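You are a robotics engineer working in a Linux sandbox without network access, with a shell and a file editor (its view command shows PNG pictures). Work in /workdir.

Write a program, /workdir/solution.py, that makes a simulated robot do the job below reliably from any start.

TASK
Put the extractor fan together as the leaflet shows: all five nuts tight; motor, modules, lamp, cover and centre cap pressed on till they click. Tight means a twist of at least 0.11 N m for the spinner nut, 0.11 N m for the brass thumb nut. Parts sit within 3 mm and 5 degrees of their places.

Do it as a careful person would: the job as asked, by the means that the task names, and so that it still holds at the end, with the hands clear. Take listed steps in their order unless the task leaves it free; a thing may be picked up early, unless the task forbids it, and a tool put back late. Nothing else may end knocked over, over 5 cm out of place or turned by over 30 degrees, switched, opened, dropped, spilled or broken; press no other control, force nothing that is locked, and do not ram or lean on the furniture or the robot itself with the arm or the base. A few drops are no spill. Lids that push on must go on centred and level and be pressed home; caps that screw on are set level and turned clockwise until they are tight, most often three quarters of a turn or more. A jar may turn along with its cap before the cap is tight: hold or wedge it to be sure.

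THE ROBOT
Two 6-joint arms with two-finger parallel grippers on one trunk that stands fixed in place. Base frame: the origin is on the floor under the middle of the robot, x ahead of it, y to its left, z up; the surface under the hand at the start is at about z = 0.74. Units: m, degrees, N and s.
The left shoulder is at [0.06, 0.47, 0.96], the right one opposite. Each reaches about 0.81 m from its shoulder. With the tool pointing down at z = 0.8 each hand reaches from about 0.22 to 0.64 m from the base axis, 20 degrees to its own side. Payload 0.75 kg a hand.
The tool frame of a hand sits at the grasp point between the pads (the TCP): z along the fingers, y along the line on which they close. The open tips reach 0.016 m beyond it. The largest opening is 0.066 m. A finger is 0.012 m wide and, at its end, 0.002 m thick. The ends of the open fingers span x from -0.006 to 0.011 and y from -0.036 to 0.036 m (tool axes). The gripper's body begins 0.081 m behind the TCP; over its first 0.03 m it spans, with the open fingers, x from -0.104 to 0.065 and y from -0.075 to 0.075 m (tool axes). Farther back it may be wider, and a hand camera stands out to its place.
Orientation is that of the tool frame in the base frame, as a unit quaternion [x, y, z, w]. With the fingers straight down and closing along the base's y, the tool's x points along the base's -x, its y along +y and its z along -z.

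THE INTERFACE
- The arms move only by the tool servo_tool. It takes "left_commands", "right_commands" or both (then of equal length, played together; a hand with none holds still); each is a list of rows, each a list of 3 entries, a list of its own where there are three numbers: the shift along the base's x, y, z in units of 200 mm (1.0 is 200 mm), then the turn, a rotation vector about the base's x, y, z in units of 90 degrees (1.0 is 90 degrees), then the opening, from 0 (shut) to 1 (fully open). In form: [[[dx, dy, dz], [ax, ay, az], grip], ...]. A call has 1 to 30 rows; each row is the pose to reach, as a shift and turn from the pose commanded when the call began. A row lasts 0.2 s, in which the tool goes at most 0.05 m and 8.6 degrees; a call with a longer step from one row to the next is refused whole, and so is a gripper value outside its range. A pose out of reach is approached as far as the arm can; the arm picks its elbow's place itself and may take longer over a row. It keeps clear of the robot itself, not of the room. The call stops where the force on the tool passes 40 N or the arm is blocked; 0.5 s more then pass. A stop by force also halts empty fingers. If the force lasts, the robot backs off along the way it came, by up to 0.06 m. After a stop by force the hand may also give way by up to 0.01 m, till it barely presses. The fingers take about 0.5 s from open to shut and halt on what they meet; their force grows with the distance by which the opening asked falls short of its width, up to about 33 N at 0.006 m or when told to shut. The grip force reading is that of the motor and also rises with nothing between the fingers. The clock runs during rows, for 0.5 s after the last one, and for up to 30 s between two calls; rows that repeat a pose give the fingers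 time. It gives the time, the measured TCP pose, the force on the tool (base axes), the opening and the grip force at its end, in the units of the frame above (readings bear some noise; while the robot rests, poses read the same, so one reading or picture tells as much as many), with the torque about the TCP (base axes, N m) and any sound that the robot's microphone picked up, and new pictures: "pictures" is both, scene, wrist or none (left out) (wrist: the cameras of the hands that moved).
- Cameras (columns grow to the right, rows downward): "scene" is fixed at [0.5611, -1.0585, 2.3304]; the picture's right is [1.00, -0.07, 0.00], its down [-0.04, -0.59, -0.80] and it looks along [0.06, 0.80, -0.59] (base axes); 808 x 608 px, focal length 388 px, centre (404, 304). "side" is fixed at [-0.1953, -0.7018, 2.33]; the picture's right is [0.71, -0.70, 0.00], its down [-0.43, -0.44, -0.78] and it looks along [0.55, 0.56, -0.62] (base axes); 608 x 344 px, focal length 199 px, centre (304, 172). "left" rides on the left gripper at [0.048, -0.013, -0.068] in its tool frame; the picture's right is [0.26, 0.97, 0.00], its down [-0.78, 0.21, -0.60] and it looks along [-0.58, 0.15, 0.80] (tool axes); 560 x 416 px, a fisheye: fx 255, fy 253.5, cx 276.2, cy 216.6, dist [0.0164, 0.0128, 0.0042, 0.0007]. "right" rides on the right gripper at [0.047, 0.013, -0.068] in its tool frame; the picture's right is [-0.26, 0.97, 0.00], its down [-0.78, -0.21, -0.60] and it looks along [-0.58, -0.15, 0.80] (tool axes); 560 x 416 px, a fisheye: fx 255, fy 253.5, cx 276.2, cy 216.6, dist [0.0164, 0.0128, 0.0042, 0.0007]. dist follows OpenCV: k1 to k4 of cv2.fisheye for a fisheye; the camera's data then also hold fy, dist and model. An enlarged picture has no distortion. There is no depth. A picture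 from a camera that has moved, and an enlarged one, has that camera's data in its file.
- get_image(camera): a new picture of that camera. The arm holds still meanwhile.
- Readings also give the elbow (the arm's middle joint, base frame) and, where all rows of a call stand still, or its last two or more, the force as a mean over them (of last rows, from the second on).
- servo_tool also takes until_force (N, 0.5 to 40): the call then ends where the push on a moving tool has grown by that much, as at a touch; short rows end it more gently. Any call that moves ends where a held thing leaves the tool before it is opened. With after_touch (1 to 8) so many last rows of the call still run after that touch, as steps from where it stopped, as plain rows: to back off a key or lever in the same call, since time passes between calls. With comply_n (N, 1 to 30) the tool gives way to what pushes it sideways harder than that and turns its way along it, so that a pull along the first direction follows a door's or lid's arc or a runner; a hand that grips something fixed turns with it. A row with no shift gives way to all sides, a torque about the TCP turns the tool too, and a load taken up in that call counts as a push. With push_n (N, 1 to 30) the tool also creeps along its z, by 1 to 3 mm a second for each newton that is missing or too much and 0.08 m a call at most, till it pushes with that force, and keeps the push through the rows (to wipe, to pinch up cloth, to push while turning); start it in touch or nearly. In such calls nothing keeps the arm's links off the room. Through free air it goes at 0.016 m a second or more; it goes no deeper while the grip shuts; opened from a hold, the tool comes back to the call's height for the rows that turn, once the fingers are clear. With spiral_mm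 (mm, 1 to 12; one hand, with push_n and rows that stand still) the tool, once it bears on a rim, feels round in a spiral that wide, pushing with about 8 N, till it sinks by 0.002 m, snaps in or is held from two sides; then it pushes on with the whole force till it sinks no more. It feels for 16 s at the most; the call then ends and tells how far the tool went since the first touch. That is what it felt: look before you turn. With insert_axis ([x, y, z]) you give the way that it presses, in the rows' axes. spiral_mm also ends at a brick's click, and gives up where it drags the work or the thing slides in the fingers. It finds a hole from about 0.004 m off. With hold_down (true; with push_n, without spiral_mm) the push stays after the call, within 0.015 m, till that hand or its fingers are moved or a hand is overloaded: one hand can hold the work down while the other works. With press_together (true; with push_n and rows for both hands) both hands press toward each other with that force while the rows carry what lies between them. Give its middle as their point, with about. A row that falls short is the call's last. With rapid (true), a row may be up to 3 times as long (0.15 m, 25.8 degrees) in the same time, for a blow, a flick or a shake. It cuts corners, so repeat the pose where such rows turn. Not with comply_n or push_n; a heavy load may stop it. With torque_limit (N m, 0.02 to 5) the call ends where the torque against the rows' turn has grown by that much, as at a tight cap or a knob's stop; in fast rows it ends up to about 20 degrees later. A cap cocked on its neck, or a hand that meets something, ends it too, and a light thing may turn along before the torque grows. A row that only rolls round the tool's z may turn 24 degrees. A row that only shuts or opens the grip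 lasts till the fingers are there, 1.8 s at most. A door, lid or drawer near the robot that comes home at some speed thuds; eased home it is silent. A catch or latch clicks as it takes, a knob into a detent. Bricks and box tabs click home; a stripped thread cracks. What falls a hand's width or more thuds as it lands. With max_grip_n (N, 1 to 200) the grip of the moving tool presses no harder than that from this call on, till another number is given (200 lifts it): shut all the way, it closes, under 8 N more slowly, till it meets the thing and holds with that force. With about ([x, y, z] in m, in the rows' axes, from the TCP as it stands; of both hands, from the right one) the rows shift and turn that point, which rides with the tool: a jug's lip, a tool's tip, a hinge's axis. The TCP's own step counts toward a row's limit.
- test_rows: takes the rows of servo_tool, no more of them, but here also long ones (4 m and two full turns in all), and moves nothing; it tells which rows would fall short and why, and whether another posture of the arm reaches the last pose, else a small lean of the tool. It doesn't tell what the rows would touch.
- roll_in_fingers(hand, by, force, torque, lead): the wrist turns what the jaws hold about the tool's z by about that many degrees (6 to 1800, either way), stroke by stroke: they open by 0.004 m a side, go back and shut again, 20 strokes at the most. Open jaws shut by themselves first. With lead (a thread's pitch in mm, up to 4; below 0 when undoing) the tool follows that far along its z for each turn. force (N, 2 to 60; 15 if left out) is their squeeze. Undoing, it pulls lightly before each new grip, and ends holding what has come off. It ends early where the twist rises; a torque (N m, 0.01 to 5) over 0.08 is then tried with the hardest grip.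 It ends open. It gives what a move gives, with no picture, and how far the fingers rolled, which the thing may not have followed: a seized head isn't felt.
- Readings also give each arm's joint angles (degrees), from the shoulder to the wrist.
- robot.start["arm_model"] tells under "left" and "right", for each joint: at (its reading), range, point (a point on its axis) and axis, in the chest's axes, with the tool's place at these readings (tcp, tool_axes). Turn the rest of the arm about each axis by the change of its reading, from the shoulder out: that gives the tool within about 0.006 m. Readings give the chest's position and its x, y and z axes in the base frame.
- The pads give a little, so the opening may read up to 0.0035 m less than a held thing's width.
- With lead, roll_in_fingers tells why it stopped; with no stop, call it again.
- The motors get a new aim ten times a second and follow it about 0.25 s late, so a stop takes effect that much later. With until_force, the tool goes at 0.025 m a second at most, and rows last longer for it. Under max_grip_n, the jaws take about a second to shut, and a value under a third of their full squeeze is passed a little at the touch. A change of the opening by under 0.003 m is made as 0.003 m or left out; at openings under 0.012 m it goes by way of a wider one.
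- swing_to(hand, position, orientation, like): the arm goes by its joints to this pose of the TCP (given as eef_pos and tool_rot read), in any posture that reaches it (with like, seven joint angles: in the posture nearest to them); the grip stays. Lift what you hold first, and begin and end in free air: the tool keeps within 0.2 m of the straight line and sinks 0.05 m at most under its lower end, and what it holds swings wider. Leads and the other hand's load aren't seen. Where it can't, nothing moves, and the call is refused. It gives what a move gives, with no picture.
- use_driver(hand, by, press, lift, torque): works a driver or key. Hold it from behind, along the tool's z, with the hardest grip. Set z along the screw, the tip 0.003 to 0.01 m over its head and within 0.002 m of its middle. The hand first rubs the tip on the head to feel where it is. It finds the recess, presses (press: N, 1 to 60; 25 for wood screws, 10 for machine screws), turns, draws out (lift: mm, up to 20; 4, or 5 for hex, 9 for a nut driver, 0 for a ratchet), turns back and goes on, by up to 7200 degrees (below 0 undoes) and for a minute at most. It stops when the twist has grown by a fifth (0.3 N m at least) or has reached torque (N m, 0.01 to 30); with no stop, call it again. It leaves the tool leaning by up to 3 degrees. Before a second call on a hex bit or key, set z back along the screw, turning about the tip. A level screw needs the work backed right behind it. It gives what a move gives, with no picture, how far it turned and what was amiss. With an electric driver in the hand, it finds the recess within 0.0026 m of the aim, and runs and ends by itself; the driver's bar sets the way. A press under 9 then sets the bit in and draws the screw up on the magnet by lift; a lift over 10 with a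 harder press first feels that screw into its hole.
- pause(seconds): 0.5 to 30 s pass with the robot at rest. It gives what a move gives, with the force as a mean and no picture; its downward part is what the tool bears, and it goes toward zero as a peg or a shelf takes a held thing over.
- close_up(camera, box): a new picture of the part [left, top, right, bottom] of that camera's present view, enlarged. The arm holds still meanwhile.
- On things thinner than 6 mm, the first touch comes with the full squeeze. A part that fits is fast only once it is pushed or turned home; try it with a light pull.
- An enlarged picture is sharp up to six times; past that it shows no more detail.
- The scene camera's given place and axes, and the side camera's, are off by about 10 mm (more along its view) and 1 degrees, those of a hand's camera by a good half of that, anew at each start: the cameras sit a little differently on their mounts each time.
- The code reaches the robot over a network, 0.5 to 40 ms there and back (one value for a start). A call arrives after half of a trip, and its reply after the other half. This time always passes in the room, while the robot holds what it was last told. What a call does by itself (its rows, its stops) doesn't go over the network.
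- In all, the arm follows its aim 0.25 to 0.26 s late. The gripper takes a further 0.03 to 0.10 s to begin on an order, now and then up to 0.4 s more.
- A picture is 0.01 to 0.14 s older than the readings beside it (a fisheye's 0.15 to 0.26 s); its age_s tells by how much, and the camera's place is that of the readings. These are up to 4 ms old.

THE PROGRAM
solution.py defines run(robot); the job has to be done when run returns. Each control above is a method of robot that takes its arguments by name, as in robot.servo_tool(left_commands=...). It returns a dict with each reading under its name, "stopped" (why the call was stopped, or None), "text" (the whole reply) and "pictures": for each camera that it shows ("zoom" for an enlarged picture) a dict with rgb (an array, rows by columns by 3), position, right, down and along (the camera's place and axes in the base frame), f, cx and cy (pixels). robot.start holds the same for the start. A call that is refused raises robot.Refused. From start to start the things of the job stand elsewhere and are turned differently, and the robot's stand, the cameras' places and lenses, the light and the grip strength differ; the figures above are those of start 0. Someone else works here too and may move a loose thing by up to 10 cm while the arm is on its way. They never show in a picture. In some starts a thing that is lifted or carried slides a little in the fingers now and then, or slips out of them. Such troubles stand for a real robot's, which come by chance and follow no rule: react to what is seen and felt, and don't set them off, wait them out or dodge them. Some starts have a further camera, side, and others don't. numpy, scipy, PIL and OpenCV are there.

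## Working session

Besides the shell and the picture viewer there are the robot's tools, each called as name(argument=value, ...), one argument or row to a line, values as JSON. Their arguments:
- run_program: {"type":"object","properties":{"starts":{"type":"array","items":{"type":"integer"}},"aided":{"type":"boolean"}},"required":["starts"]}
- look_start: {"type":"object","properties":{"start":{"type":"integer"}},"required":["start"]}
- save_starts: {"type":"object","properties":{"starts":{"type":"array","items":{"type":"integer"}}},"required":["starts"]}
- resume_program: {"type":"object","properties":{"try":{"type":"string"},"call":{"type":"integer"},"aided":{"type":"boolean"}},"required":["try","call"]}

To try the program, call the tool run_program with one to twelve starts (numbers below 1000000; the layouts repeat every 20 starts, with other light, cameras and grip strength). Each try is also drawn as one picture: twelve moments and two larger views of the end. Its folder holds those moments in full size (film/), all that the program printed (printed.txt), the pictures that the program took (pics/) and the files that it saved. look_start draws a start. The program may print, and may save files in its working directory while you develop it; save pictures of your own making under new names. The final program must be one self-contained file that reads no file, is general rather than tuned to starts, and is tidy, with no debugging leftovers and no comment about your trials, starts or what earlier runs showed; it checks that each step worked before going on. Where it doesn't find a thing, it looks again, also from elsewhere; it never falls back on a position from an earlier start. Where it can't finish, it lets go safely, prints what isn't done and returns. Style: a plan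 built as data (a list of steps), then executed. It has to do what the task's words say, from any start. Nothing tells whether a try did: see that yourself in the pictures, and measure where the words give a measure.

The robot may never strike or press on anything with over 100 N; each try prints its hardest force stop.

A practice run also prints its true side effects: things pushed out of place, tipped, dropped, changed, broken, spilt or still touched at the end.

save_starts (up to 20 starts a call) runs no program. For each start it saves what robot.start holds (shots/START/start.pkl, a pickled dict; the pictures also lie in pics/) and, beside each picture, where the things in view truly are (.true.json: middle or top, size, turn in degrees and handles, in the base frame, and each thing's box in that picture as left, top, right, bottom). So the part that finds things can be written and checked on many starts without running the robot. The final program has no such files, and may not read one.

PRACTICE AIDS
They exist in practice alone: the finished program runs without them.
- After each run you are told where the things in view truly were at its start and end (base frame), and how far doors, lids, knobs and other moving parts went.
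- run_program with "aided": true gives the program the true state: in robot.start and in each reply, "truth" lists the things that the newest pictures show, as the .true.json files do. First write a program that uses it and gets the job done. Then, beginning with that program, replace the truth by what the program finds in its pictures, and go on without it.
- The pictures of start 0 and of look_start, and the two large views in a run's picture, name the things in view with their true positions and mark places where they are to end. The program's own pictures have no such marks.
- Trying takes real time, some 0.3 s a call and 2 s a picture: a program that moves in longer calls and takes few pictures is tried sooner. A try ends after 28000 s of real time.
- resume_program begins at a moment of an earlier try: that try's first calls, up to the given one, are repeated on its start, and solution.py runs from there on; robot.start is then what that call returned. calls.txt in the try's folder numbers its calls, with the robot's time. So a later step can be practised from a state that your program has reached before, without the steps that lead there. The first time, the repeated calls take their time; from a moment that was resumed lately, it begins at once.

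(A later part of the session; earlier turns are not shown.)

```bash
cd /workdir; cat src/s3_vision.py src/s5_motion.py
```

```text
# ------------------------------------------------------------------------------------ vision

class View:
    """An enlarged picture of a hand camera, with the camera's pose and what blocks its sight."""

    def __init__(self, picture, pose, screens, neutral):
        self.focal = float(picture["f"])
        self.centre = np.array([picture["cx"], picture["cy"]]) - 0.5
        self.rgb = np.ascontiguousarray(picture["rgb"][..., :3])
        self.size = np.array(self.rgb.shape[1::-1])
        self.pose = pose
        self.screens = screens
        self.neutral = neutral
        self._develop(self.rgb)

    def _develop(self, rgb):
        self.lab = cv2.GaussianBlur(cv2.cvtColor(rgb.astype(np.float32) / 255, cv2.COLOR_RGB2Lab), (0, 0), 0.9)
        self._fields, self._paints = {}, {}

    def without_print(self):
        """The same view with small dark marks wiped out."""
        view = copy(self)
        view._develop(cv2.medianBlur(cv2.morphologyEx(self.rgb, cv2.MORPH_CLOSE, np.ones((9, 9))), 9))
        return view

    def pixels(self, points):
        """Pixels of points given in the camera's frame."""
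        return self.centre + self.focal * points[..., :2] / np.maximum(points[..., 2:], 1.0)

    def project(self, points):
        return self.pixels(apply(inverse(self.pose), points))

    def shows(self, points):
        """Which points lie in the picture and behind none of its screens."""
        pixels = self.project(points)
        seen = ((pixels > 3) & (pixels < self.size - 4)).all(1)
        for shape, pose in self.screens:
            local = inverse(pose)
            seen[seen] = ~shape.hides(apply(local, points[seen]), (local @ self.pose)[:3, 3], slack=-0.5)
        return seen

    def edges(self, shape, pose, screened=True):
        """The edge points of a shape that can be seen: in its own frame, as pixels, and their normals."""
        relative = inverse(self.pose) @ pose
        eye = inverse(relative)[:3, 3]
        outline = shape.outline(eye)
        outline = outline[~shape.hides(outline[:, :3], eye)]
        if screened:
            outline = outline[self.shows(apply(pose, outline[:, :3]))]
        pixels = self.pixels(apply(relative, outline[:, :3]))
        along = unit(self.pixels(apply(relative, outline[:, :3] + 0.05 * outline[:, 3:])) - pixels)
        return outline[:, :3], pixels, along[:, ::-1] * [-1, 1]

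    def seek(self, pixels, normals, reach):
        """Distance along each normal to the likeliest edge in the picture, and its strength from 0 to 1."""
        step = max(0.5, reach / 16)
        offsets = np.arange(-np.ceil(reach / step) - 2, np.ceil(reach / step) + 3) * step
        profile = 0
        for aside in (-2, -1, 0, 1, 2):
            at = (pixels + aside * normals[:, ::-1] * [1, -1])[:, None] + offsets[:, None] * normals[:, None]
            profile += cv2.remap(self.lab, at.astype(np.float32), None, cv2.INTER_LINEAR, borderMode=cv2.BORDER_REPLICATE)
        slope = length(profile[:, 2:] - profile[:, :-2]) / 5
        before, middle, after = slope[:, :-2], slope[:, 1:-1], slope[:, 2:]
        strength = ((middle >= before) & (middle > after) & (middle > 0.5)) * (middle / (middle + 2)) ** 2
        best = (np.arange(len(pixels)), (strength * np.exp(-1.4 * (offsets[2:-2] / reach) ** 2)).argmax(1))
        peak = (before - after)[best] / np.minimum(2 * (before + after - 2 * middle)[best], -1e-6)
        return offsets[2:-2][best[1]] + step * np.clip(peak, -0.5, 0.5), strength[best]

    def field(self, level):
        """Edge directions as doubled-angle vectors, on a grid 2 ** level times coarser and with an empty rim."""
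        if level not in self._fields:
            lab = self.lab
            for _ in range(level):
                lab = cv2.pyrDown(lab)
            gx, gy = cv2.Sobel(lab, cv2.CV_32F, 1, 0) / 8, cv2.Sobel(lab, cv2.CV_32F, 0, 1) / 8
            field = np.dstack([(gx * gx - gy * gy).sum(2), 2 * (gx * gy).sum(2)])
            field = cv2.GaussianBlur(field / (length(field)[..., None] + 4), (0, 0), 1.0)
            field[[0, -1]] = field[:, [0, -1]] = 0
            self._fields[level] = field
        return self._fields[level]

    def tones(self):
        """The picture in the terms that paints are given in."""
        red, green, blue = np.moveaxis(np.log(cv2.GaussianBlur(self.rgb.astype(np.float32), (0, 0), 1.0) + 6), -1, 0)
        return np.dstack([red - green, blue - green, (red + green + blue) / 3]) - np.float32(self.neutral)

    def sample(self, image, points):
        columns, rows = np.clip(np.rint(self.project(points)).astype(int), 0, self.size - 1).T
        return image[rows, columns]

    def painted(self, paint, points):
        """Which points fall on a pixel of a paint."""
        if paint not in self._paints:
            tones = self.tones()
            self._paints[paint] = np.any([cv2.inRange(tones, low, high) for low, high in paint], axis=0)
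        return self.sample(self._paints[paint], points)

    def scale(self, point):
        """Pixels per mm at a point."""
        return self.focal / max((inverse(self.pose) @ np.r_[point, 1])[2], 20.0)


@dataclass
class Match:
    """A fitted pose, the share of its edges that the pictures show, and how sharply they fix it."""
    pose: np.ndarray
    score: float
    information: np.ndarray


def sweep(view, shape, poses, offsets, step, keep, samples=90, peaks=1, screened=False):
    """The best few of all poses, each shifted by all offsets (step apart), by a rough comparison of edges."""
    level = int(np.clip(round(np.log2(step * view.scale(poses[0][:3, 3]) / 1.7)), 0, 4))
    field = view.field(level)
    height, width = field.shape[:2]
    field = field.reshape(-1, 2)
    to_camera = inverse(view.pose)
    shifts = (offsets @ to_camera[:3, :3].T).astype(np.float32)
    focal, (cx, cy) = np.float32(view.focal / 2 ** level), (view.centre / 2 ** level + 0.5).astype(np.float32)
    found = []
    for pose in poses:
        points, _, normals = view.edges(shape, pose, screened)
        if len(points) < 6:
            continue
        some = spread(0, len(points) - 1, max(1, len(points) / samples)).astype(int)
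        x, y, z = apply(to_camera @ pose, points[some]).astype(np.float32).T[:, None] + shifts.T[..., None]
        zoom = focal / np.maximum(z, 20)
        cells = np.clip(y * zoom + cy, 0, height - 1).astype(np.int32) * width
        cells += np.clip(x * zoom + cx, 0, width - 1).astype(np.int32)
        nx, ny = normals[some].T
        wanted = np.c_[nx * nx - ny * ny, 2 * nx * ny].astype(np.float32).ravel()
        scores = field.take(cells, 0).reshape(len(shifts), -1) @ wanted / len(some)
        for _ in range(peaks):
            best = offsets[scores.argmax()]
            found.append((scores.max(), move(*best) @ pose))
            scores[length(offsets - best) < 2.3 * step] = -1
    return [pose for _, pose in sorted(found, key=lambda entry: -entry[0])[:keep]] or [poses[0]]


def fit(views, shape, pose, reach, prior=None):
    """Pulls a shape onto the edges within reach (mm).

    A prior is a pose and six spreads, which hold in its own frame or in a frame that is given third.
    """
    damping = np.diag([0.02] * 3 + [10.0] * 3)
    widest = max(view.scale(pose[:3, 3]) for view in views) * reach
    ranges = [widest * 0.7 ** k for k in range(20) if widest * 0.7 ** k > 2.5] + [2.5, 2.0]
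    for pixels_off in ranges:
        rows = []
        for view in views:
            points, pixels, normals = view.edges(shape, pose)
            if len(points) < 6:
                continue
            offset, strength = view.seek(pixels, normals, pixels_off)
            relative = inverse(view.pose) @ pose
            depth = apply(relative, points)[:, 2:]
            slope = np.c_[view.focal * normals, -((pixels - view.centre) * normals).sum(1)] / depth @ relative[:3, :3]
            rows.append(np.c_[slope, np.cross(points, slope), offset, strength])
        if not rows:
            return Match(pose, 0.0, damping)
        rows = np.concatenate(rows)
        jacobian, offset, strength = rows[:, :6], rows[:, 6], rows[:, 7]
        stiffness, pull = np.zeros((6, 6)), np.zeros(6)
        if prior is not None:
            frame = inverse(prior[2]) @ prior[0] if len(prior) > 2 else np.eye(4)
            lever = np.cross(frame[:3, 3], frame[:3, :3].T).T
            scaled = np.block([[frame[:3, :3], lever], [np.zeros((3, 3)), frame[:3, :3]]]) / np.array(prior[1])[:, None]
            stiffness = scaled.T @ scaled
            pull = stiffness @ to_vector(inverse(pose) @ prior[0])
        change = np.zeros(6)
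        for _ in range(4):
            weight = strength / (1 + ((offset - jacobian @ change) / (0.28 * pixels_off)) ** 2)
            information = jacobian.T @ (jacobian * weight[:, None])
            change = np.linalg.solve(information + stiffness + damping, jacobian.T @ (weight * offset) + pull)
        pose = pose @ from_vector(change)
    agreement = np.sqrt(strength) * np.exp(-0.5 * (offset - jacobian @ change) ** 2)
    return Match(pose, agreement.sum() / max(len(agreement), 30), information)


def best_fit(views, shape, poses, reach, prior=None):
    return max((fit(views, shape, pose, reach, prior) for pose in poses), key=lambda match: match.score)


def jiggle(views, shape, match, distance, enough, prior=None):
    """Shakes a poor match out of a fit to the wrong edges."""
    for offset in np.r_[np.eye(3), -np.eye(3)] * distance:
        if match.score < enough:
            match = max(match, fit(views, shape, move(*offset) @ match.pose, distance, prior), key=lambda m: m.score)
    return match


def disc(radius, step, heights=(0.0,)):
    """Offsets that fill a level circle."""
    side = np.arange(-(radius // step), radius // step + 1) * step
    offsets = lattice(side, side, heights)
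    return offsets[length(offsets[:, :2]) <= radius + 1e-6]


# ------------------------------------------------------------------------------ free movement

class Terrain:
    """A height map of the things on the table and of the robot's own deck."""

    CORNER, CELL, CELLS = np.array([100.0, -860.0]), 2.0, (440, 860)

    def __init__(self, things):
        heights = np.full(self.CELLS, TABLE, np.float32)
        heights[:int((DECK_FRONT - self.CORNER[0]) / self.CELL)] = DECK_TOP
        for shape, pose in things:
            points = apply(pose, shape.skin)
            gapless = np.full(self.CELLS, TABLE, np.float32)
            np.maximum.at(gapless, self._cells(points), points[:, 2])
            size = int(np.ceil(shape.spacing / self.CELL)) | 1
            heights = np.maximum(heights, cv2.morphologyEx(gapless, cv2.MORPH_CLOSE, np.ones((size, size))))
        self.heights = heights
        self.near = cv2.dilate(heights, cv2.getStructuringElement(cv2.MORPH_ELLIPSE, (3, 3)))
        self.far = cv2.dilate(heights, cv2.getStructuringElement(cv2.MORPH_ELLIPSE, (13, 13)))

    def _cells(self, points):
        cells = ((points[..., :2] - self.CORNER) / self.CELL).astype(int)
        return np.clip(cells[..., 0], 0, self.CELLS[0] - 1), np.clip(cells[..., 1], 0, self.CELLS[1] - 1)

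    def height(self, points):
        return self.heights[self._cells(points)]

    def level_spots(self, points, radius):
        """Which points have nothing but level table or mat within radius."""
        kernel = cv2.getStructuringElement(cv2.MORPH_ELLIPSE, (int(2 * radius / self.CELL) | 1,) * 2)
        high, low = (filter_(self.heights, kernel)[self._cells(points)] for filter_ in (cv2.dilate, cv2.erode))
        return (high - low < 1.5) & (high < TABLE + BOARD_THICKNESS + 0.6)

    def gap(self, poses, points, wide=False):
        """For each pose, how far its lowest point stays above what is under or close beside it."""
        points = apply(poses, points)
        return (points[..., 2] - (self.far if wide else self.near)[self._cells(points)]).min(-1)

    def room(self, poses, opening, wide=False):
        """For each tool pose, the gap under the hand."""
        fingers, body = hand_points(round(opening))
        return np.minimum(self.gap(poses, fingers, wide), self.gap(poses, body, True) - 4)


@lru_cache(maxsize=None)
def hand_points(opening):
    """Points on the fingers and on the rest of the hand, in the tool frame."""
    fingers, body = Shape(5.0), Shape(19.0)
    for side in (-1, 1):
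        fingers.block(finger_wedge(opening, side))
        body.box((-12, 12), side * (opening / 2 + np.array([12, 26])), (-81, -40))
    body.box((35, 62), (-30, 30), (-81, -66))
    body.box((-100, 62), (-72, 72), (-111, -81))
    wrist = Shape(45.0)
    wrist.box((-85, 70), (-60, 60), (-250, -111))
    return np.unique(fingers.skin.round(1), axis=0), np.unique(np.r_[body.skin, wrist.skin].round(1), axis=0)


def route(arm, goal, terrain, margin=14.0):
    """The lowest way to a tool pose that goes up, across and down clear of the terrain, as joint angles."""
    start = arm.tool()
    for level in min(start[2, 3], goal[2, 3]) + np.arange(0, 320, 12):
        above = [move(z=max(0, level - pose[2, 3])) @ pose for pose in (start, goal)]
        first, last = arm.solve(np.array(above))
        samples = np.linspace(first, last, int(np.abs(last - first).max() / (1.5 * DEG)) + 2)
        poses = arm.tool(samples)
        gaps = terrain.room(poses, max(arm.grip, arm.width()), wide=True)
        if arm.load:
            part, held = arm.load
            gaps = np.minimum(gaps, terrain.gap(poses @ held, part.kind.hull, wide=True))
        if gaps.min() < margin or np.isinf(strain(last)):
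            continue
        pace = np.maximum(length(np.diff(poses[:, :3, 3], axis=0)) / 36,
                          length(to_vector(inverse(poses[:-1]) @ poses[1:])[:, 3:]) / (6.5 * DEG))
        legs = [np.linspace(first, last, int(pace.max() * len(pace)) + 2)[1:]]
        if above[0][2, 3] > start[2, 3] + 1:
            legs.insert(0, np.r_[arm.straight(start, above[0], 22), [first]])
        if above[1][2, 3] > goal[2, 3] + 1:
            legs.append(np.r_[[last], arm.straight(above[1], goal, 22)])
        return np.concatenate(legs)
    return None


def travel(arm, goal, terrain):
    path = route(arm, goal, terrain)
    if path is None:
        raise Trouble(f"the {arm.name} hand has no free way")
    arm.follow(path)


def effort(arm, poses):
    """The cost of going to each of the tool poses: an awkward posture and a long way both count."""
    joints = arm.solve(poses)
    return strain(joints) + np.abs(joints - arm.joints()) @ [0.2, 0.2, 0.2, 0.2, 0.2, 0.12]


def viewpoints(arm, point, distance, bearings, slants, rolls):
    """Tool poses that show a point clear of the fingers, from the given bearings and slants off the vertical."""
    sight = move(*arm.mount()[:3, 3]) @ turn("y", -15 * DEG) @ turn("x", -4 * DEG * arm.side)
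    bearing, slant, roll = lattice(bearings, slants, rolls).T
    eyes = move(*point) @ turn("z", bearing) @ turn("y", slant) @ turn("z", roll - bearing) @ move(z=distance)
    return eyes @ DOWN @ inverse(sight)


def go_to_best(arm, poses, costs, terrain, margin=14.0):
    """Travels to the cheapest of the tool poses that is free and can be reached."""
    costs = costs + effort(arm, poses)
    order = np.argsort(costs)[:np.isfinite(costs).sum()]
    for batch in np.array_split(order, len(order) // 60 + 1):
        for index in batch[terrain.room(poses[batch], max(arm.grip, arm.width()), wide=True) > margin][:4]:
            if route(arm, poses[index], terrain) is not None:
                return travel(arm, poses[index], terrain)
    raise Trouble(f"the {arm.name} hand cannot get there")


def go_to_view(arm, terrain, point, distance, bearing=0.0, slant=20.0, roll=None):
    """Takes the camera to a distance from a point, near a bearing off the shoulder's, a slant and a roll (degrees)."""
    home = np.arctan2(*(arm.shoulder[:3, 3] - point)[1::-1])
    bearings, slants = np.arange(-45, 46, 15), np.arange(-15, 31, 5)
    rolls = np.arange(-180, 180, 30) if roll is None else roll + np.arange(-45, 46, 15)
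    poses = viewpoints(arm, point, distance, home + (bearing + bearings) * DEG, (slant + slants) * DEG,
                       home + np.pi + rolls * DEG)
    costs = np.square(lattice(bearings, slants, 0 * rolls if roll is None else rolls - roll) / [30, 15, 40]).sum(1)
    go_to_best(arm, poses, costs, terrain)


def park(arm, terrain):
    poses = arm.shoulder @ move(220, -30 * arm.side, 30) @ turn("z", np.arange(-90, 91, 30) * DEG) @ DOWN
    if length(arm.tool()[:3, 3] - poses[0, :3, 3]) > 60:
        go_to_best(arm, poses, 0.0, terrain)


# -------------------------------------------------------------------------------- calibration

ERROR_SPREAD = np.r_[[1.5 * DEG] * 6, [4.0] * 3, [0.15 * DEG] * 3, [6.0] * 3, [0.6 * DEG] * 3]


def whitener(match, millimetres, degrees):
    """Scales a match's pose error to units of its spread, allowing for what the pictures cannot tell."""
    floor = np.diag(np.square([millimetres] * 3 + [degrees * DEG] * 3))
    return np.linalg.cholesky(inverse(inverse(match.information + 1e-4 * np.eye(6)) + floor)).T


def calibrate(arm, finger_sights, housing_sights, housing=None):
    """Fits the arm's errors to matches in its camera's frame. Returns the housing's pose and each sight's misfit."""
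    joints = np.array([angles for angles, _ in housing_sights]).reshape(-1, 6)
    matches = finger_sights + [match for _, match in housing_sights]
    seen = inverse(np.array([match.pose for match in matches]))
    scales = np.array([whitener(match, 0.3, 0.3) for match in finger_sights]
                      + [whitener(match, 0.15, 0.06) for _, match in housing_sights])

    def housing_pose(values):
        return move(values[18], values[19], TABLE) @ turn("z", values[20])

    def misfits(values):
        mount = arm.mount(values[:18])
        expected = [inverse(mount)] * len(finger_sights)
        if len(joints):
            expected += list(inverse(arm.tool(joints, values[:18]) @ mount) @ housing_pose(values))
        return (scales @ to_vector(seen @ np.array(expected))[..., None])[..., 0]

    spreads = np.r_[ERROR_SPREAD, (1e3, 1e3, 1e3) if housing is None else (0.5, 0.5, 0.2 * DEG)]
    if housing is None:
        housing = arm.tool(joints[-1]) @ arm.mount() @ matches[-1].pose if len(joints) else np.eye(4)
    centre = np.r_[np.zeros(18), housing[:2, 3], heading(housing)]
    values = np.r_[arm.errors, centre[18:]]
    for tolerance in (1e3, 1e3, 30, 10, 5, 5):
        misfit = misfits(values)
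        weight = 1 / np.sqrt(1 + np.square(length(misfit) / tolerance))[:, None]
        jacobian = np.array([((misfits(values + step) - misfit) * weight).ravel() for step in 1e-5 * np.eye(21)]).T / 1e-5
        values = values - np.linalg.solve(jacobian.T @ jacobian + np.diag(spreads ** -2.0),
                                          jacobian.T @ (misfit * weight).ravel() + (values - centre) / spreads ** 2)
    arm.errors = values[:18]
    return housing_pose(values), length(misfits(values))[len(finger_sights):]


def in_camera(view, match):
    return Match(inverse(view.pose) @ match.pose, match.score, match.information)


def sight_fingers(arm, opening, reach):
    """Where the camera sees its own fingers, or None."""
    arm.set_grip(opening, rest=3)
    tool = arm.tool()
    view = arm.look(tool[:3, 3], 62)
    view.screens = []
    shape = fingers_shape(round(arm.width()))
    offsets = lattice(*[spread(-reach, reach, 2.0)] * 3)
    poses = [sweep(view, shape, [tool], part, 2.0, 1)[0] for part in np.array_split(offsets, 6)]
    match = max((fit([view], shape, pose, 3.0, (pose, [9, 9, 9] + [0.02] * 3)) for pose in poses), key=lambda m: m.score)
    return in_camera(view, match) if match.score > 0.3 else None


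HOUSING_SEEN, HOUSING_THERE = 0.48, 0.36
FLAT = np.array([50, 50, 0.07, 0.0007, 0.0007, 1])


def search_housing(view, shape, centre, radius):
    """Looks for the housing at any heading within radius of a point of the table."""
    found = []
    for x, y, _ in disc(radius, 90.0):
        poses = move(centre[0] + x, centre[1] + y, TABLE) @ turn("z", around(45))
        found += sweep(view, shape, poses, disc(66, 6.0), 6.0, 2, samples=150)
    rough = sorted((fit([view], shape, pose, 8.0) for pose in found), key=lambda match: -match.score)
    poses = [match.pose @ turn("z", angle) for match in rough[:2] for angle in (0, -0.05, 0.05)]
    poses += [rough[0].pose @ move(DUCT_X) @ turn("z", angle) @ move(-DUCT_X) for angle in around(4)[1:]]
    return best_fit([view], shape, poses, 8.0)


def refind_housing(view, shape, pose, radius, prior=None, pivot=None):
    """Fits the housing where it is expected, then within radius of there; it may have turned along with a nut at pivot."""
    match = fit([view], shape, pose, 4.0, prior)
    if match.score < HOUSING_SEEN + 0.05:
        turns = turn("z", np.arange(-8, 9, 2) * DEG)
        if pivot is not None:
            turns = pivot @ turn("z", np.arange(-44, 13, 2) * DEG) @ inverse(pivot)
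        found = sweep(view, shape, pose @ turns, disc(radius, 2.5, (-6, 0, 6)), 2.5, 4, 200, screened=True)
        match = max(match, best_fit([view], shape, found, 5.0, prior), key=lambda found: found.score)
    return jiggle([view], shape, match, 3.5, HOUSING_SEEN, prior)


def search_flat(view, shape, centre, radius, headings):
    """Looks for a large thing that stands flat on the table."""
    poses = move(centre[0], centre[1], TABLE) @ turn("z", headings)
    found = sweep(view, shape, poses, disc(radius, 9.0), 9.0, 6, samples=200, peaks=2)
    return max((fit([view], shape, pose, 14.0, (pose, FLAT)) for pose in found), key=lambda match: match.score)
```

```bash
cd /workdir; cat src/s5b_find.py src/s7_hands.py; sed -n 222,316p src/s8_fitter.py
```

```text
# ------------------------------------------------------------------------------ finding parts

NEARBY = [2, 2, 2, 0.03, 0.03, 0.05]


def resting_poses(kind, point, terrain):
    """The ways in which a part may rest with its middle over a point or lean on a step there, in groups."""
    rim = compass(24)
    foot = min(kind.radius, 45)
    under, near, *far = (terrain.height(point + rim * radius) for radius in (1, 7, foot + 5, foot + 16))
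    spins = turn("z", np.arange(0, 360 / kind.symmetry, np.clip(600 / kind.radius, 6, 12)) * DEG if kind.symmetry else [0])
    faces = turn("z", [0, np.pi / 2] if kind.symmetry == 2 else [0])
    attitudes = {UPRIGHT: spins, LYING: products(turn("z", around(24)), turn("x", LYING) @ faces),
                 UPSIDE_DOWN: turn("x", np.pi) @ spins}
    levels = [np.median(under)] + [level for level in (near.min(), near.max()) if abs(level - np.median(under)) > 5]
    groups = [(attitudes[rest], level) for rest in kind.rests for level in levels]
    step = next((ring for ring in far if 5 < np.ptp(ring) < 15), None)
    if step is not None:
        x, y, _ = (step - step.mean()) @ rim
        uphill = turn("z", np.arctan2(y, x) + np.array([[0]] if kind.symmetry else [[-0.5], [0], [0.5]]))
        leans = np.array([0.4, 0.7, 0.95]) * min(np.arctan2(12, kind.radius), 45 * DEG)
        groups.append((products(uphill @ turn("y", -leans) @ inverse(uphill), spins), step.min()))
    groups = [(poses @ move(z=-kind.waist), level) for poses, level in groups]
    return [move(point[0], point[1], level - apply(poses, kind.hull)[..., 2].min(1)) @ poses for poses, level in groups]


def tidied(kind, pose):
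    """A measured pose with a slight lean taken out and, for a round part, with its x axis level."""
    axis = pose[:3, 2]
    rest = min(kind.rests, key=lambda rest: abs(lean(pose) - rest))
    tidy = from_vector(np.r_[0, 0, 0, unit([-axis[1], axis[0], 0]) * (rest - lean(pose))])
    if abs(lean(pose) - rest) < min(6 * DEG, 1.5 / kind.radius):
        pose = move(*kind.middle(pose)) @ tidy @ move(*-kind.middle(pose)) @ pose
    if not kind.symmetry:
        across = pose[2, :2] if length(pose[2, :2]) > 1e-3 else pose[1, :2]
        pose = pose @ turn("z", np.arctan2(-across[0], across[1]))
    return pose


def mark_evidence(view, kind, pose):
    """From 1 where the ring on a part's end shows, to -1 where it should but does not; 0 where one cannot tell."""
    radius, z, tolerance = kind.mark
    centre = pose @ move(z=z)
    facing = unit((inverse(centre) @ view.pose)[:3, 3])[2] * np.sign(z - kind.waist)
    rings = [apply(centre, compass(32) * (radius + share * tolerance)) for share in (-1, 1, 3)]
    shown = view.shows(rings[1])
    if facing < 0.3 or tolerance * view.scale(centre[:3, 3]) < 1.2 or shown.mean() < 0.6:
        return 0.0
    across, beside = np.median(length(np.diff([view.sample(view.lab, ring[shown]) for ring in rings], axis=0)), axis=1)
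    return np.clip((across - 1.3 * beside - 3) / 2.5, -1, 1) * min(1, (facing - 0.3) / 0.2)


def rate(view, kind, match, whole=True):
    """Weighs a match's score by the part's paint and mark, by what is out of sight and by how likely its lean is."""
    eye = (inverse(match.pose) @ view.pose)[:3, 3]
    score = match.score * (1.0 if lean(match.pose) < 50 * DEG else 0.93)
    if kind.mark:
        score *= 1 + 0.3 * (mark_evidence(view, kind, match.pose) - max(mark_evidence(view, kind, kind.flipped(match.pose)), 0))
    for index, (points, (paint, _, _, needed)) in enumerate(zip(kind.patches, kind.coats)):
        facing = points[~kind.shape.hides(points, eye)]
        facing = apply(match.pose, facing * [0.9, 0.9, 1])
        shown = facing[view.shows(facing)]
        if index == 0 and whole:
            score *= np.sqrt(len(shown) / max(len(facing), 1))
        if len(shown) > 0.1 * len(points):
            score *= 0.2 + 0.8 * min(1, view.painted(paint, shown).mean() / needed)
    return Match(match.pose, score, match.information)


def twirl(view, kind, match):
    """Shakes a match out of a wrong heading, which the round middle of a part does not show."""
    poses = match.pose @ turn("z", spread(-np.pi / kind.symmetry, np.pi / kind.symmetry, 2 / kind.radius))
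    found = sweep(view, kind.shape, poses, np.zeros((1, 3)), 1.5, 3, 400, screened=True)
    return max([match] + [fit([view], kind.shape, pose, 2.5, (pose, NEARBY)) for pose in found], key=lambda match: match.score)


def examine(view, kind, groups, radius, expected=None):
    """The best match of a part within radius of the poses; each group of them gets its chance.

    With an expected pose the best match is shaken and turned over, and the end that was up is taken as the likelier.
    """
    def fitted(pose, reach):
        return rate(view, kind, fit([view], kind.shape, pose, reach, (pose, [25, 25, 2, 0.06, 0.06, 1], move(*kind.middle(pose)))))

    def worth(match):
        return match.score * (1.12 if expected is not None and match.pose[:3, 2] @ expected[:3, 2] > 0.7 else 1)

    step = np.clip(kind.radius / 8, 1.3, 3.0)
    found = []
    for poses in groups:
        found += sweep(view, kind.shape, poses, disc(radius, step), step, 3, 70, 2 if len(poses) < 3 else 1, screened=True)
    found += [kind.flipped(pose) for pose in found if abs(lean(pose) - LYING) < 0.1]
    best = max((fitted(pose, 1.5 * step) for pose in found), key=worth)
    if expected is not None:
        best = max([best] + [fitted(move(*offset) @ best.pose, step) for offset in np.r_[np.eye(3), -np.eye(3)] * step], key=worth)
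        if UPSIDE_DOWN in kind.rests:
            best = max(best, fitted(kind.flipped(best.pose), 1.0), key=worth)
    return best


def spot(view, kinds, terrain, zone, known):
    """Candidates for the kinds of parts in a zone (x and y range), from patches of their paint: (kind, match) pairs.

    The known places (kinds and poses), with their shadows, are left out.
    """
    cell = 2.5
    xs, ys = (np.arange(low, high, cell) for low, high in zone)
    points = lattice(xs, ys, [0.0])
    points[:, 2] = terrain.height(points)
    shown = view.shows(points + [0, 0, 10]) & (length(points - view.pose[:3, 3]) < 480)
    for kind, pose in known:
        shown &= length((points - kind.middle(pose))[:, :2]) > kind.core + 4
    candidates = []
    for kind in kinds:
        patch = np.zeros(len(points), np.float32)
        tops = points[shown] + [0, 0, min(0.7 * kind.height, 28)]
        patch[shown] = np.mean([view.painted(paint, tops) for paint, *_ in kind.coats], axis=0)
        size = min(kind.radius, 50) / cell
        narrow, wide = (cv2.GaussianBlur(patch.reshape(len(xs), len(ys)), (0, 0), share * size) for share in (0.55, 1.3))
        blobs = (narrow - 0.9 * wide).ravel()
        for _ in range(6 if kind in (NUT, SPINNER) else 3):
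            if blobs.max() < 0.06:
                break
            point = points[blobs.argmax()]
            blobs[length(points - point) < 1.5 * kind.radius] = 0
            candidates.append((kind, examine(view, kind, resting_poses(kind, point, terrain), 8 + 0.35 * kind.radius)))
    return candidates


# ------------------------------------------------------------------------------------- grasps

PAD = move(z=FINGERTIP - 3)
STANDOFF = 38.0
GAP_TO_TAKE, GAP_TO_LET_GO = 14.0, 9.0


@dataclass
class Grasps:
    """Ways to hold a kind of part: tool poses in its frame, with what tells them apart."""
    poses: np.ndarray
    widths: np.ndarray
    pitches: np.ndarray     # of the tool, off the part's axis
    lifts: np.ndarray       # how much less deep than usual the part sits between the fingers


@lru_cache(maxsize=None)
def grasps_of(kind):
    """Holds on the sides at several pitches and, for a part that may lie, holds on its two ends."""
    if kind in (SENSOR, TIMER, COVER):
        sides = [(90 * DEG + k * np.pi / 2, kind.widths[k % 2]) for k in range(4) if kind.widths[k % 2]]
    else:
        sides = [(angle, kind.widths[0]) for angle in around(20)]
    pitches = [10, 20, 28] + [36, 44, 52, 70, 90, 110] * (LYING in kind.rests) + [128, 136, 144, 170] * (UPSIDE_DOWN in kind.rests)
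    rows = lattice(np.arange(len(sides)), np.r_[0, pitches, np.negative(pitches)] * DEG, [0, 2, 4], [0])
    if LYING in kind.rests and kind.height < 40:
        rows = np.r_[rows, lattice(np.arange(len(sides)), [LYING], [0], [-90 * DEG, 90 * DEG])]
    side, pitch, lift, roll = rows.T
    azimuth, width = np.array(sides)[side.astype(int)].T
    height = np.where(np.abs(pitch) < 30 * DEG, kind.tips + 3, np.where(roll, kind.height / 2, kind.waist))
    pad = inverse(PAD @ move(np.where(pitch == 0, 1.0, 2.5), 0, lift))
    poses = move(z=height) @ turn("z", azimuth) @ turn("y", pitch) @ turn("z", roll) @ DOWN @ pad
    return Grasps(poses, np.where(roll, kind.height, width), pitch, lift)


def hand_costs(arm, poses, openings, terrain, least=0.3):
    """How awkward it is to put the open hand at each pose; infinite where it cannot go or would touch something."""
    costs = np.where(lean(DOWN @ poses) < 58 * DEG, strain(arm.solve(poses)), np.inf)
    for way_in in (poses @ move(z=-STANDOFF), move(z=60) @ poses):
        costs += 0.3 * strain(arm.solve(way_in))
    openings = np.minimum(np.broadcast_to(openings, costs.shape), WIDEST)
    for opening in np.unique(openings):
        some = np.flatnonzero(np.isfinite(costs) & (openings == opening))
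        for batch in np.array_split(some, len(some) // 400 + 1):
            fingers, body = hand_points(round(opening))
            tight, loose = terrain.gap(poses[batch], fingers), terrain.gap(poses[batch], body, True)
            costs[batch] += np.where((tight < least) | (loose < 3), np.inf, np.clip(1 - loose / 20, 0, 1))
            costs[batch] += np.clip(-terrain.gap(poses[batch], fingers, True) / 10, 0, 0.6)
    return costs


def reach_costs(arm, points):
    """How awkward it is to work at points with the fingers straight down."""
    offset = points - arm.shoulder[:3, 3]
    poses = move(*np.moveaxis(points, -1, 0)) @ turn("z", np.arctan2(offset[..., 1], offset[..., 0])) @ DOWN @ inverse(PAD)
    far = 0.3 * np.square(np.clip(length(offset[..., :2]) / 100 - 4.8, 0, None))
    deck = np.square(np.clip(DECK_FRONT + 76 - points[..., 0], 0, None) / 8) * (points[..., 2] < DECK_TOP - 50)
    return strain(arm.solve(poses)) + 0.3 * strain(arm.solve(move(z=65) @ poses)) + far + deck


# ------------------------------------------------------------------------------ fine movement

def miss(arm, goal, tip):
    """Shift and turn, in the base's axes, that a point of the hand lacks from where a tool pose would put it."""
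    now, wanted = arm.tool() @ tip, goal @ tip
    return np.r_[wanted[:3, 3] - now[:3, 3], to_vector(wanted @ inverse(now))[3:]]


def glide(arm, goal, step=12.0):
    """Moves the hand along a straight line."""
    arm.follow(arm.straight(arm.tool(), goal, step), rest=1)


def settle(arm, goal, tip, sideways, above):
    """Lowers a point of the hand to within the given distances beside and above its place; tells if that worked."""
    for _ in range(9):
        error = miss(arm, goal, tip)
        if length(error[:2]) < sideways and error[2] > -above:
            return True
        if error[2] > 0.5:
            return False
        error[2] = min(0.55 * (error[2] + 0.4 * above), -0.3)
        arm.nudge(error, tip)
    return False


def centre(arm, goal, sideways):
    """Takes out small misses of the fingertips from a tool pose."""
    for _ in range(8):
        error = miss(arm, goal, PAD)
        if error[2] > 2:
            glide(arm, move(z=2) @ goal)
        elif length(error[:2]) > sideways or error[2] < -1.2:
            arm.nudge(np.r_[0.8 * error[:2], min(0.55 * error[2], 0), 0.5 * error[3:5], 0], PAD)
        else:
            return


def descend(arm, goal, tip, force, step):
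    """Lowers a point of the hand along the vertical through its place, until the force is met or it is 4 mm past it."""
    for _ in range(25):
        error = miss(arm, goal, tip)
        if arm.push() > force or error[2] > 4:
            return
        drift = error[:2] * np.clip(1 - 0.5 / max(length(error[:2]), 1e-3), 0, 1)
        arm.nudge(np.r_[0.6 * drift, -np.clip(-error[2] / 2, 2.0, step), 0.4 * error[3:]], tip)


def approach(arm, goal, width):
    """Goes from a short way off to a tool pose, with the fingers open around something of that width."""
    arm.grip = min(width + GAP_TO_TAKE, WIDEST)
    waypoints = [arm.tool(), goal @ move(z=-26), goal @ move(z=-7)]
    arm.follow(np.concatenate([arm.straight(start, end, 10.0) for start, end in zip(waypoints, waypoints[1:])]), rest=1)
    settle(arm, goal, PAD, 1.2, 1.2)


def grab(arm, goal, width):
    approach(arm, goal, width)
    arm.set_grip(0, rest=3)
    if not grips(arm, width):
        let_go(arm, width)
        raise Trouble(f"the {arm.name} hand missed its hold")


def grips(arm, width):
    return -4.5 < arm.width() - width < 2.5


def let_go(arm, width):
    """Opens the fingers a little with the hand at rest, and draws them back."""
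    arm.load = None
    opening = max(width, arm.width()) + GAP_TO_LET_GO
    if arm.push() > 15:
        arm.relax()
    arm.grip = min(opening, WIDEST)
    arm.relax()
    glide(arm, arm.tool() @ move(z=-45))


        for rest in part.kind.rests:
            if least < (np.inf if rest else detour):
                break
            servers = self._servers(fitting)
            for pick, arm, index in sorted(picks, key=lambda entry: entry[0]):
                if pick + detour < least:
                    cost, relay = self._plan_relay(arm, servers, fitting, grasps.poses[index], grasps.widths[index], rest, terrain)
                    if cost + pick + detour < least:
                        least, best = cost + pick + detour, Hold(arm, tools[index], grasps.widths[index], relay)
        return best

    def _plan_relay(self, arm, takers, fitting, hold, width, rest, terrain):
        """The cost and pose of the best way to put a held part down at a lean, so that it can be taken better from there.

        An upright part is to be taken from above by one of the takers, any other by the same hand at a slant that turns it.
        """
        kind = fitting.kind
        below = np.arctan2(hold[1, 2], hold[0, 2])
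        attitude = turn("y", rest) @ turn("z", (wrapped(below, np.pi / 2) if kind.symmetry else 0) - below)
        attitude = move(z=-apply(attitude, kind.hull)[:, 2].min()) @ attitude
        if lean(DOWN @ attitude @ hold) > 55 * DEG:
            return np.inf, None
        spots = self._free_spots(terrain)
        middle = kind.middle(attitude)
        frames = products(move(*spots.T), turn("z", around(12)))
        poses = frames @ move(-middle[0], -middle[1]) @ attitude
        onward = frames @ move(z=middle[2] + 2) @ turn("y", 45 * DEG if rest else 0) @ turn("z", [[0], [np.pi]]) @ DOWN @ inverse(PAD)
        seat = (self.housing @ fitting.seat @ move(z=kind.tips + 3))[:3, 3]
        cramped = terrain.gap(poses, kind.hull, wide=True) < -1 if kind.radius > 25 else False
        best = (np.inf, None)
        for taker in [arm] if rest else takers:
            costs = strain(taker.solve(onward)).min(0) + 0.3 * effort(arm, poses @ hold) + np.square(lean(DOWN @ attitude @ hold))
            costs += np.repeat(reach_costs(taker, spots) + length(spots - seat) / 500, 12)
            costs += np.where(cramped, np.inf, 0 if rest else min(reach_costs(taker, seat), 9))
            order = np.argsort(costs)[:min(np.isfinite(costs).sum(), 400)]
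            costs = costs[order] + hand_costs(arm, poses[order] @ hold, width + GAP_TO_LET_GO, terrain)
            costs += np.min([hand_costs(taker, tools[order], kind.widths[0] + GAP_TO_TAKE, terrain) for tools in onward], axis=0)
            if len(order) and costs.min() < best[0]:
                best = (costs.min(), poses[order[costs.argmin()]])
        return best

    def _fitting_of(self, part):
        return next(fitting for fitting in self.to_do if fitting.kind is part.kind)

    def _find(self, part):
        if part.lost:
            self.find_parts()
        if part.lost:
            raise Trouble(f"the {part.kind.name} was not found")

    def _take(self, part):
        """Gets a part into a hand that can put it on, by way of the table if it must be turned or passed across."""
        looks, relays, inspected = 0, 0, False
        for _ in range(24):
            if part.lost:
                self._find(part)
                looks, inspected = 0, False
            end_unknown = part.kind.mark and part.lying() and not inspected
            hold = None if end_unknown else self._plan_hold(part, self._fitting_of(part), relays)
            if hold is None and not inspected:
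                self.inspect(part)
                inspected = True
                continue
            if hold is None:
                self.doubt(part)
                raise Stuck(f"no hand can take the {part.kind.name}")
            if hold.relay is not None and relays > 3:
                break
            arm = self.use(hold.arm)
            away = inverse(hold.tool @ move(z=-STANDOFF)) @ arm.tool()
            try:
                if not looks or length(away[:3, 3]) > 14 or length(to_vector(away)[3:]) > (12 if looks < 3 else 25) * DEG:
                    arm.grip, looks = WIDEST, looks + 1
                    travel(arm, hold.tool @ move(z=-STANDOFF), self.terrain())
                    self.measure_loose(arm, part)
                    continue
                grab(arm, hold.tool, hold.width)
            except Trouble:
                part.mishaps += (hold.tool,)
                if len(part.mishaps) > 1:
                    self.doubt(part)
                raise
            x, _, z = (inverse(arm.tool()) @ hold.tool @ PAD)[:3, 3] - PAD[:3, 3]
            arm.load = (part, move(x, 0, z) @ inverse(hold.tool) @ part.pose)
            if hold.relay is None:
                return arm
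            self._put_down(arm, hold.relay)
            looks, relays, inspected = 0, relays + 1, True
        raise Stuck(f"the {part.kind.name} could not be taken")

    def _carry(self, arm, goal):
        """Takes the held part to a tool pose."""
        width = arm.width()
        travel(arm, goal, self.terrain())
        if arm.width() < width - 4:
```

```bash
cd /workdir; cat src/s6_bench.py
```

```text
# ------------------------------------------------------------------------------------- bench

@dataclass(eq=False)
class Part:
    kind: Kind
    pose: np.ndarray = None     # where it was last seen or held
    lost: bool = True
    seat: np.ndarray = None     # its pose in the housing's frame once it has been let go there
    done: bool = False
    mishaps: tuple = ()         # tool poses from which taking it has failed
    doubted: bool = False

    def lying(self):
        return bool(abs(lean(self.pose) - LYING) < 35 * DEG)


PART_SURE, PART_SEEN, PART_THERE = 0.56, 0.36, 0.3
LAST_SEARCH = 3600.0    # s
CALIBRATION_VIEWS = ((260, 0, 25, 0), (230, 50, 35, -50), (230, -50, 35, 60), (200, 0, 12, 100), (300, 0, 45, -20),
                     (220, 0, 15, -100))


class Bench:
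    """The table as the robot knows it, and the looking that keeps this up to date."""

    def __init__(self, robot, kinds):
        self.link = Link(robot)
        self.arms = [Arm(self.link, name) for name in ("left", "right")]
        self.housing = None
        self.leaflet = (ROOM_FOR_LEAFLET, move(z=TABLE))
        self.boards = {}
        self.parts = [Part(kind) for kind in kinds]
        self.decoys = []        # kinds and places at which a part was believed to be, but could not be had

    def holder(self, part):
        return next((arm for arm in self.arms if arm.load and arm.load[0] is part), None)

    def loose(self):
        return [part for part in self.parts if not part.lost and part.seat is None and not self.holder(part)]

    def places(self):
        """Kinds and poses of the parts that a lost one must not be confused with."""
        return ([(part.kind, part.pose) for part in self.loose()]
                + [(NUT, self.housing @ part.seat) for part in self.parts if part.kind is NUT and part.seat is not None])

    def front(self):
        """The x up to which the table is known to reach."""
        return min(pose[0, 3] for pose in self.boards.values()) - 170

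    def footing(self):
        """The housing's pose, put flat on the table unless it clearly rests on something."""
        return self.housing if lean(self.housing) > 1.2 * DEG else on_table(self.housing)

    def assembly(self, without=None):
        """The shape of the housing with what has been put on it."""
        shape = Shape(HOUSING.spacing)
        shape.add(HOUSING, np.eye(4), edged=True)
        for part in self.parts:
            if part.seat is not None and part is not without:
                shape.add(part.kind.shape, part.seat, edged=part.kind in (GRILLE, COVER))
        return shape

    def things(self, without=None):
        """Shapes and poses of what stands on the table, without a part, the HOUSING or the LEAFLET."""
        things = [(BOARD, on_table(pose)) for pose in self.boards.values()] + [self.leaflet] * (without is not LEAFLET)
        things += [(part.kind.shape, part.pose) for part in self.loose() if part is not without]
        if self.housing is not None and without is not HOUSING:
            things.append((self.assembly(without), self.footing()))
        return things

    def terrain(self, without=None):
        return Terrain(self.things(without))

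    def high_terrain(self):
        """The terrain with room for things that may be anywhere."""
        return Terrain(self.things() + [(ROOM_FOR_PARTS, move(z=TABLE))])

    def use(self, arm):
        """Gets the other arm out of the way."""
        park(self.arms[arm is self.arms[0]], self.high_terrain())
        return arm

    def nearest_arm(self, point):
        return min(self.arms, key=lambda arm: length(arm.shoulder[:3, 3] - point))

    def look(self, arm, point, radius, without=None):
        """A view in which the known things, but for one, count as blocking the sight."""
        view = arm.look(point, radius)
        view.screens += [(shape, pose) for shape, pose in self.things(without)
                         if shape not in (BOARD, ROOM_FOR_LEAFLET) and length(pose[:3, 3] - point) < radius + 260]
        if arm.load and arm.load[0] is not without:
            view.screens.append((arm.load[0].kind.shape, arm.tool() @ arm.load[1]))
        return view

    def calibrate(self, side):
        """Measures an arm's errors on its fingers and on the housing; the second arm takes on the first one's frame."""
        arm, terrain = self.use(self.arms[side]), self.high_terrain()
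        fingers = {}
        for bearing, aside in ((0, 0), (25, 70), (-25, -70), (0, 0)):
            centre = np.array([440, aside, TABLE]) if self.housing is None else self.housing[:3, 3]
            go_to_view(arm, terrain, centre + [0, 0, 30], 400, bearing, 20, 0)
            for opening in (24, WIDEST):
                sight = fingers.get(opening) or sight_fingers(arm, opening, 5 if fingers else 16)
                if sight:
                    fingers[opening] = sight
                    calibrate(arm, list(fingers.values()), [])
            arm.set_grip(WIDEST, rest=0)
            sights = self._sight_housing(arm, terrain, centre, list(fingers.values())) if fingers else []
            if len(sights) < 5:
                continue
            housing, misfits = calibrate(arm, list(fingers.values()), sights)
            if (misfits > 25).sum() > 1:
                continue
            if self.housing is not None:
                gap = inverse(self.housing) @ housing
                if length(gap[:3, 3]) < 40 and abs(heading(gap)) < 4 * DEG:
                    housing, _ = calibrate(arm, list(fingers.values()), sights, self.housing)
            self.housing = housing
            return
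        raise Trouble("the housing was not seen well enough")

    @staticmethod
    def _sight_housing(arm, terrain, centre, fingers):
        """Matches the housing from several sides, calibrating along the way."""
        view = arm.look(centre + [0, 0, 30], 250)
        match = search_housing(view, HOUSING, centre, 130)
        if match.score < HOUSING_SEEN - 0.08:
            return []
        sights = [(arm.joints(), in_camera(view, match))]
        for place in CALIBRATION_VIEWS:
            housing, _ = calibrate(arm, fingers, sights)
            go_to_view(arm, terrain, housing[:3, 3] + [0, 0, 30], *place)
            view = arm.look(housing[:3, 3] + [0, 0, 30], 135)
            match = refind_housing(view, HOUSING, housing, 25)
            if match.score < HOUSING_SEEN:
                match = search_housing(view, HOUSING, housing[:3, 3], 95)
            if match.score > HOUSING_SEEN:
                sights.append((arm.joints(), in_camera(view, match)))
        return sights

    def find_leaflet(self):
        """Finds the leaflet's stand; failing that, room is left for it all along the back of the table."""
        arm = self.use(self.arms[0])
        point = np.array([700, self.housing[1, 3] + 30, TABLE + 100])
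        for bearing, roll in ((-45, 45), (-60, 0), (-30, -30)):
            go_to_view(arm, self.high_terrain(), point, 440, bearing, 50, roll)
            view = arm.look(point, 320).without_print()
            match = search_flat(view, LEAFLET, point + [30, 0, 0], 190, np.arange(-20, 21, 4) * DEG)
            if match.score > 0.4:
                self.leaflet = (LEAFLET, on_table(match.pose))
                return

    def find_board(self, side):
        """Finds the board on an arm's side, and takes its mat as the camera's measure of colour."""
        arm = self.use(self.arms[side])
        point = np.array([420, 0.8 * self.housing[1, 3] + 330 * arm.side, TABLE + BOARD_THICKNESS])
        for bearing, slant in ((0, 10), (40, 25), (-40, 25), (90, 15)):
            go_to_view(arm, self.high_terrain(), point, 400, bearing, slant)
            view = arm.look(point, 300)
            match = search_flat(view, BOARD, point, 160, around(45, np.pi))
            if match.score > 0.33:
                self.boards[side] = match.pose
                mat = apply(match.pose, lattice(spread(-120, 120, 8), spread(-120, 120, 8), [BOARD_THICKNESS]))
                arm.neutral = arm.neutral + np.median(view.sample(view.tones(), mat[view.shows(mat)]), axis=0)
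                return
        raise Trouble(f"the {arm.name} board was not found")

    def find_housing(self, arm):
        """Measures the housing again from some way off, wherever it is by now."""
        self.use(arm)
        shape, centre = self.assembly(), self.housing[:3, 3] + [0, 0, 30]
        for distance, bearing, radius in ((240, 0, 150), (330, 35, 240), (330, -35, 240), (420, 0, 320)):
            go_to_view(arm, self.high_terrain(), centre, distance, bearing, 25)
            view = self.look(arm, centre, radius, without=HOUSING)
            match = refind_housing(view, shape, self.housing, 25, (self.footing(), FLAT))
            if match.score < HOUSING_SEEN:
                match = search_housing(view, shape, centre, radius - 55)
            if match.score > HOUSING_SEEN - 0.04:
                self.housing = match.pose
                return
        raise Trouble("the housing was not found again")

    def find_parts(self):
        """Looks at one stretch of the table after another until the lost parts are found."""
        if self.link.readings["clock"] > LAST_SEARCH:
            raise Trouble("there is no time left to search")
        wanted = [part for part in self.parts if part.lost]
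        xs, ys = np.arange(self.front() - 10, 670, 10.0), np.arange(-680, 681, 10.0)
        points = lattice(xs, ys, [TABLE + 15])
        interest = self._interest(points, wanted).astype(np.float32)
        ground, terrain = self.terrain(LEAFLET), self.high_terrain()
        candidates, scores, arm = [], {}, None
        for count in range(22):
            worth = cv2.GaussianBlur(interest.reshape(len(xs), len(ys)), (0, 0), 5, borderType=cv2.BORDER_CONSTANT).ravel()
            point = points[(worth * (np.where(points[:, 1] * arm.side > 0, 1, 0.2) if arm else 1)).argmax()]
            arm = self.use(self.nearest_arm(point))
            arm.grip = WIDEST
            variety = count * (count > 7 or len(wanted) < 3)
            go_to_view(arm, terrain, point, 280, (0, 40, -40)[variety % 3], (18, 33)[variety % 2])
            view = self.look(arm, point, 155)
            kinds = {part.kind for part in wanted if scores.get(part, 0) <= PART_SURE + 0.1}
            zone = ((max(xs[0], point[0] - 230), point[0] + 230), (point[1] - 230, point[1] + 230))
            known = self.places() + [(part.kind, part.pose) for part in wanted if scores.get(part, 0) > PART_SURE + 0.1]
            candidates += spot(view, sorted(kinds, key=lambda kind: kind.name), ground, zone, known)
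            shown = view.shows(points).reshape(len(xs), len(ys)).astype(np.uint8)
            interest *= 1 - 0.9 * cv2.erode(shown, np.ones((5, 5))).ravel()
            interest *= 1 - 0.5 * np.exp(-np.square(length(points - point) / 50))
            scores = self._assign(wanted, candidates)
            if min(scores.values()) > max(PART_SURE - 0.02 * max(count - 3 - len(wanted) // 2, 0), PART_SEEN):
                break
        for part in wanted:
            part.lost = not scores[part]

    def _interest(self, points, wanted):
        """How likely it is that a wanted part lies at each point."""
        interest = np.full(len(points), 0.01)
        for part in wanted:
            if part.pose is not None:
                interest += np.exp(-0.5 * np.square(length(points[:, :2] - part.pose[:2, 3]) / 75))
        for board in self.boards.values():
            beyond = (np.abs(apply(inverse(board), points)[:, :2]) - [135, 150]).max(1)
            interest += np.clip((75 - beyond) / 40, 0, 1) * (1 if any(part.pose is None for part in wanted) else 0.3)
        return interest

    def _assign(self, wanted, candidates):
        """Gives each wanted part the best candidate that overlaps nothing surer; returns the scores."""
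        def worth(entry):
            kind, middle = entry[0], entry[0].middle(entry[1].pose)
            on_housing = (np.abs(inverse(self.housing) @ np.r_[middle, 1])[:2] < PLATE).all()
            flaws = int(on_housing) + int(middle[0] < self.front() + 10) + self._doubts(kind, middle)
            return entry[1].score * 0.75 ** flaws

        taken = self.places()
        scores = dict.fromkeys(wanted, 0.0)
        for kind, match in sorted(candidates, key=worth, reverse=True):
            part = next((part for part in wanted if part.kind is kind and not scores[part]), None)
            apart = all(length((kind.middle(match.pose) - other.middle(pose))[:2]) > 0.85 * (kind.core + other.core)
                        for other, pose in taken)
            if part and apart and match.score >= PART_SEEN:
                scores[part], part.pose = worth((kind, match)), tidied(kind, match.pose)
                taken.append((kind, match.pose))
        return scores

    def _doubts(self, kind, point):
        return sum(other is kind and length(point - place) < 15 for other, place in self.decoys)

    def doubt(self, part):
        """Has a part looked for anew, with less trust in what was taken for it; after other troubles, its neighbours too."""
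        middle = part.kind.middle(part.pose)
        if part.doubted or part.mishaps:
            for other in self.loose():
                other.lost = length(other.pose[:3, 3] - middle) < 150
        part.lost = part.doubted = True
        self.decoys.append((part.kind, middle))

    def measure_loose(self, arm, part):
        """Measures a loose part from close by. It is lost if it is not there; a poor likeness does once nothing better is found."""
        kind, middle = part.kind, part.kind.middle(part.pose)
        view = self.look(arm, middle, kind.radius + 24, without=part)
        match = examine(view, kind, [part.pose[None]] + resting_poses(kind, middle, self.terrain(part)), 15, part.pose)
        if match.score < max(PART_THERE, (0.48 if kind is NUT else PART_SEEN) - 0.07 * self._doubts(kind, middle)):
            self.doubt(part)
        else:
            part.pose = tidied(kind, match.pose)

    def inspect(self, part):
        """Goes to look at a loose part from close by: at a lying one from its nearer end, to tell which end is its top."""
        middle = part.kind.middle(part.pose)
        arm = self.use(self.nearest_arm(middle))
        arm.grip = WIDEST
        bearing = np.arctan2(*part.pose[1::-1, 2]) - np.arctan2(*(arm.shoulder[:3, 3] - middle)[1::-1])
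        for place in [(135, wrapped(bearing, np.pi) / DEG, 50)] * part.lying() + [(160, 0, 25), (240, 0, 30)]:
            try:
                go_to_view(arm, self.terrain(), middle, *place)
            except Trouble:
                continue
            return self.measure_loose(arm, part)
        self.doubt(part)

    def measure_held(self, arm):
        """Measures the part in the fingers, and the housing under it; tells whether the housing was where expected."""
        part, held = arm.load
        kind, tool = part.kind, arm.tool()
        view = self.look(arm, (tool @ held)[:3, 3], max(65, kind.radius + 15), without=HOUSING)
        view.screens.pop()
        poses = tool @ PAD @ turn("y", np.arange(-14, 15, 7) * DEG) @ inverse(PAD) @ held
        offsets = lattice(spread(-8, 8, 0.8), [-0.8, 0, 0.8], spread(-8, 8, 0.8)) @ tool[:3, :3].T
        found = sweep(view, kind.shape, poses, offsets, 0.8, 8, peaks=3, screened=True)
        matches = [fit([view], kind.shape, pose, 1.5, (pose, NEARBY)) for pose in [tool @ held] + found]
        match = max(matches, key=lambda match: match.score + 0.03 * (match is matches[0]))
        if kind is GRILLE:
            match = twirl(view, kind, match)
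        if match.score > 0.3:
            arm.load = (part, inverse(tool) @ match.pose)
        view.screens.append((kind.shape, tool @ arm.load[1]))
        return self.measure_housing(view)

    def measure_housing(self, view, without=None, pivot=None):
        """Measures the housing close to where it was; tells whether it was there."""
        match = refind_housing(view, self.assembly(without), self.housing, 12, (self.footing(), FLAT), pivot)
        if match.score > HOUSING_THERE:
            self.housing = match.pose
        return match.score > HOUSING_THERE

    def measure_seated(self, arm, part, reach):
        """The pose in the housing's frame of a part that is up to reach above its seat, or None if it is not seen there."""
        kind = part.kind
        view = self.look(arm, kind.middle(self.housing @ part.seat), max(65, kind.radius + 15), without=HOUSING)
        view.screens.append((kind.shape, self.housing @ part.seat))
        if not self.measure_housing(view, part, part.seat if kind in (NUT, SPINNER) else None):
            return None
        view.screens[-1] = (self.assembly(part), self.housing)
        poses = self.housing @ part.seat @ turn("z", around(12, 72 * DEG) if kind is IMPELLER else [0])
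        found = sweep(view, kind.shape, poses, disc(1, 1, np.arange(-2, reach + 2)), 1.0, 3, peaks=3, screened=True)
        match = max((rate(view, kind, fit([view], kind.shape, pose, 2.0, (pose, [0.2, 0.2, 9, 0.02, 0.02, 1])), False)
                     for pose in [poses[0]] + found), key=lambda match: match.score)
        if kind is GRILLE:
            match = twirl(view, kind, match)
        return inverse(self.housing) @ match.pose if match.score > (0.52 if kind is GRILLE else PART_SEEN) else None
```

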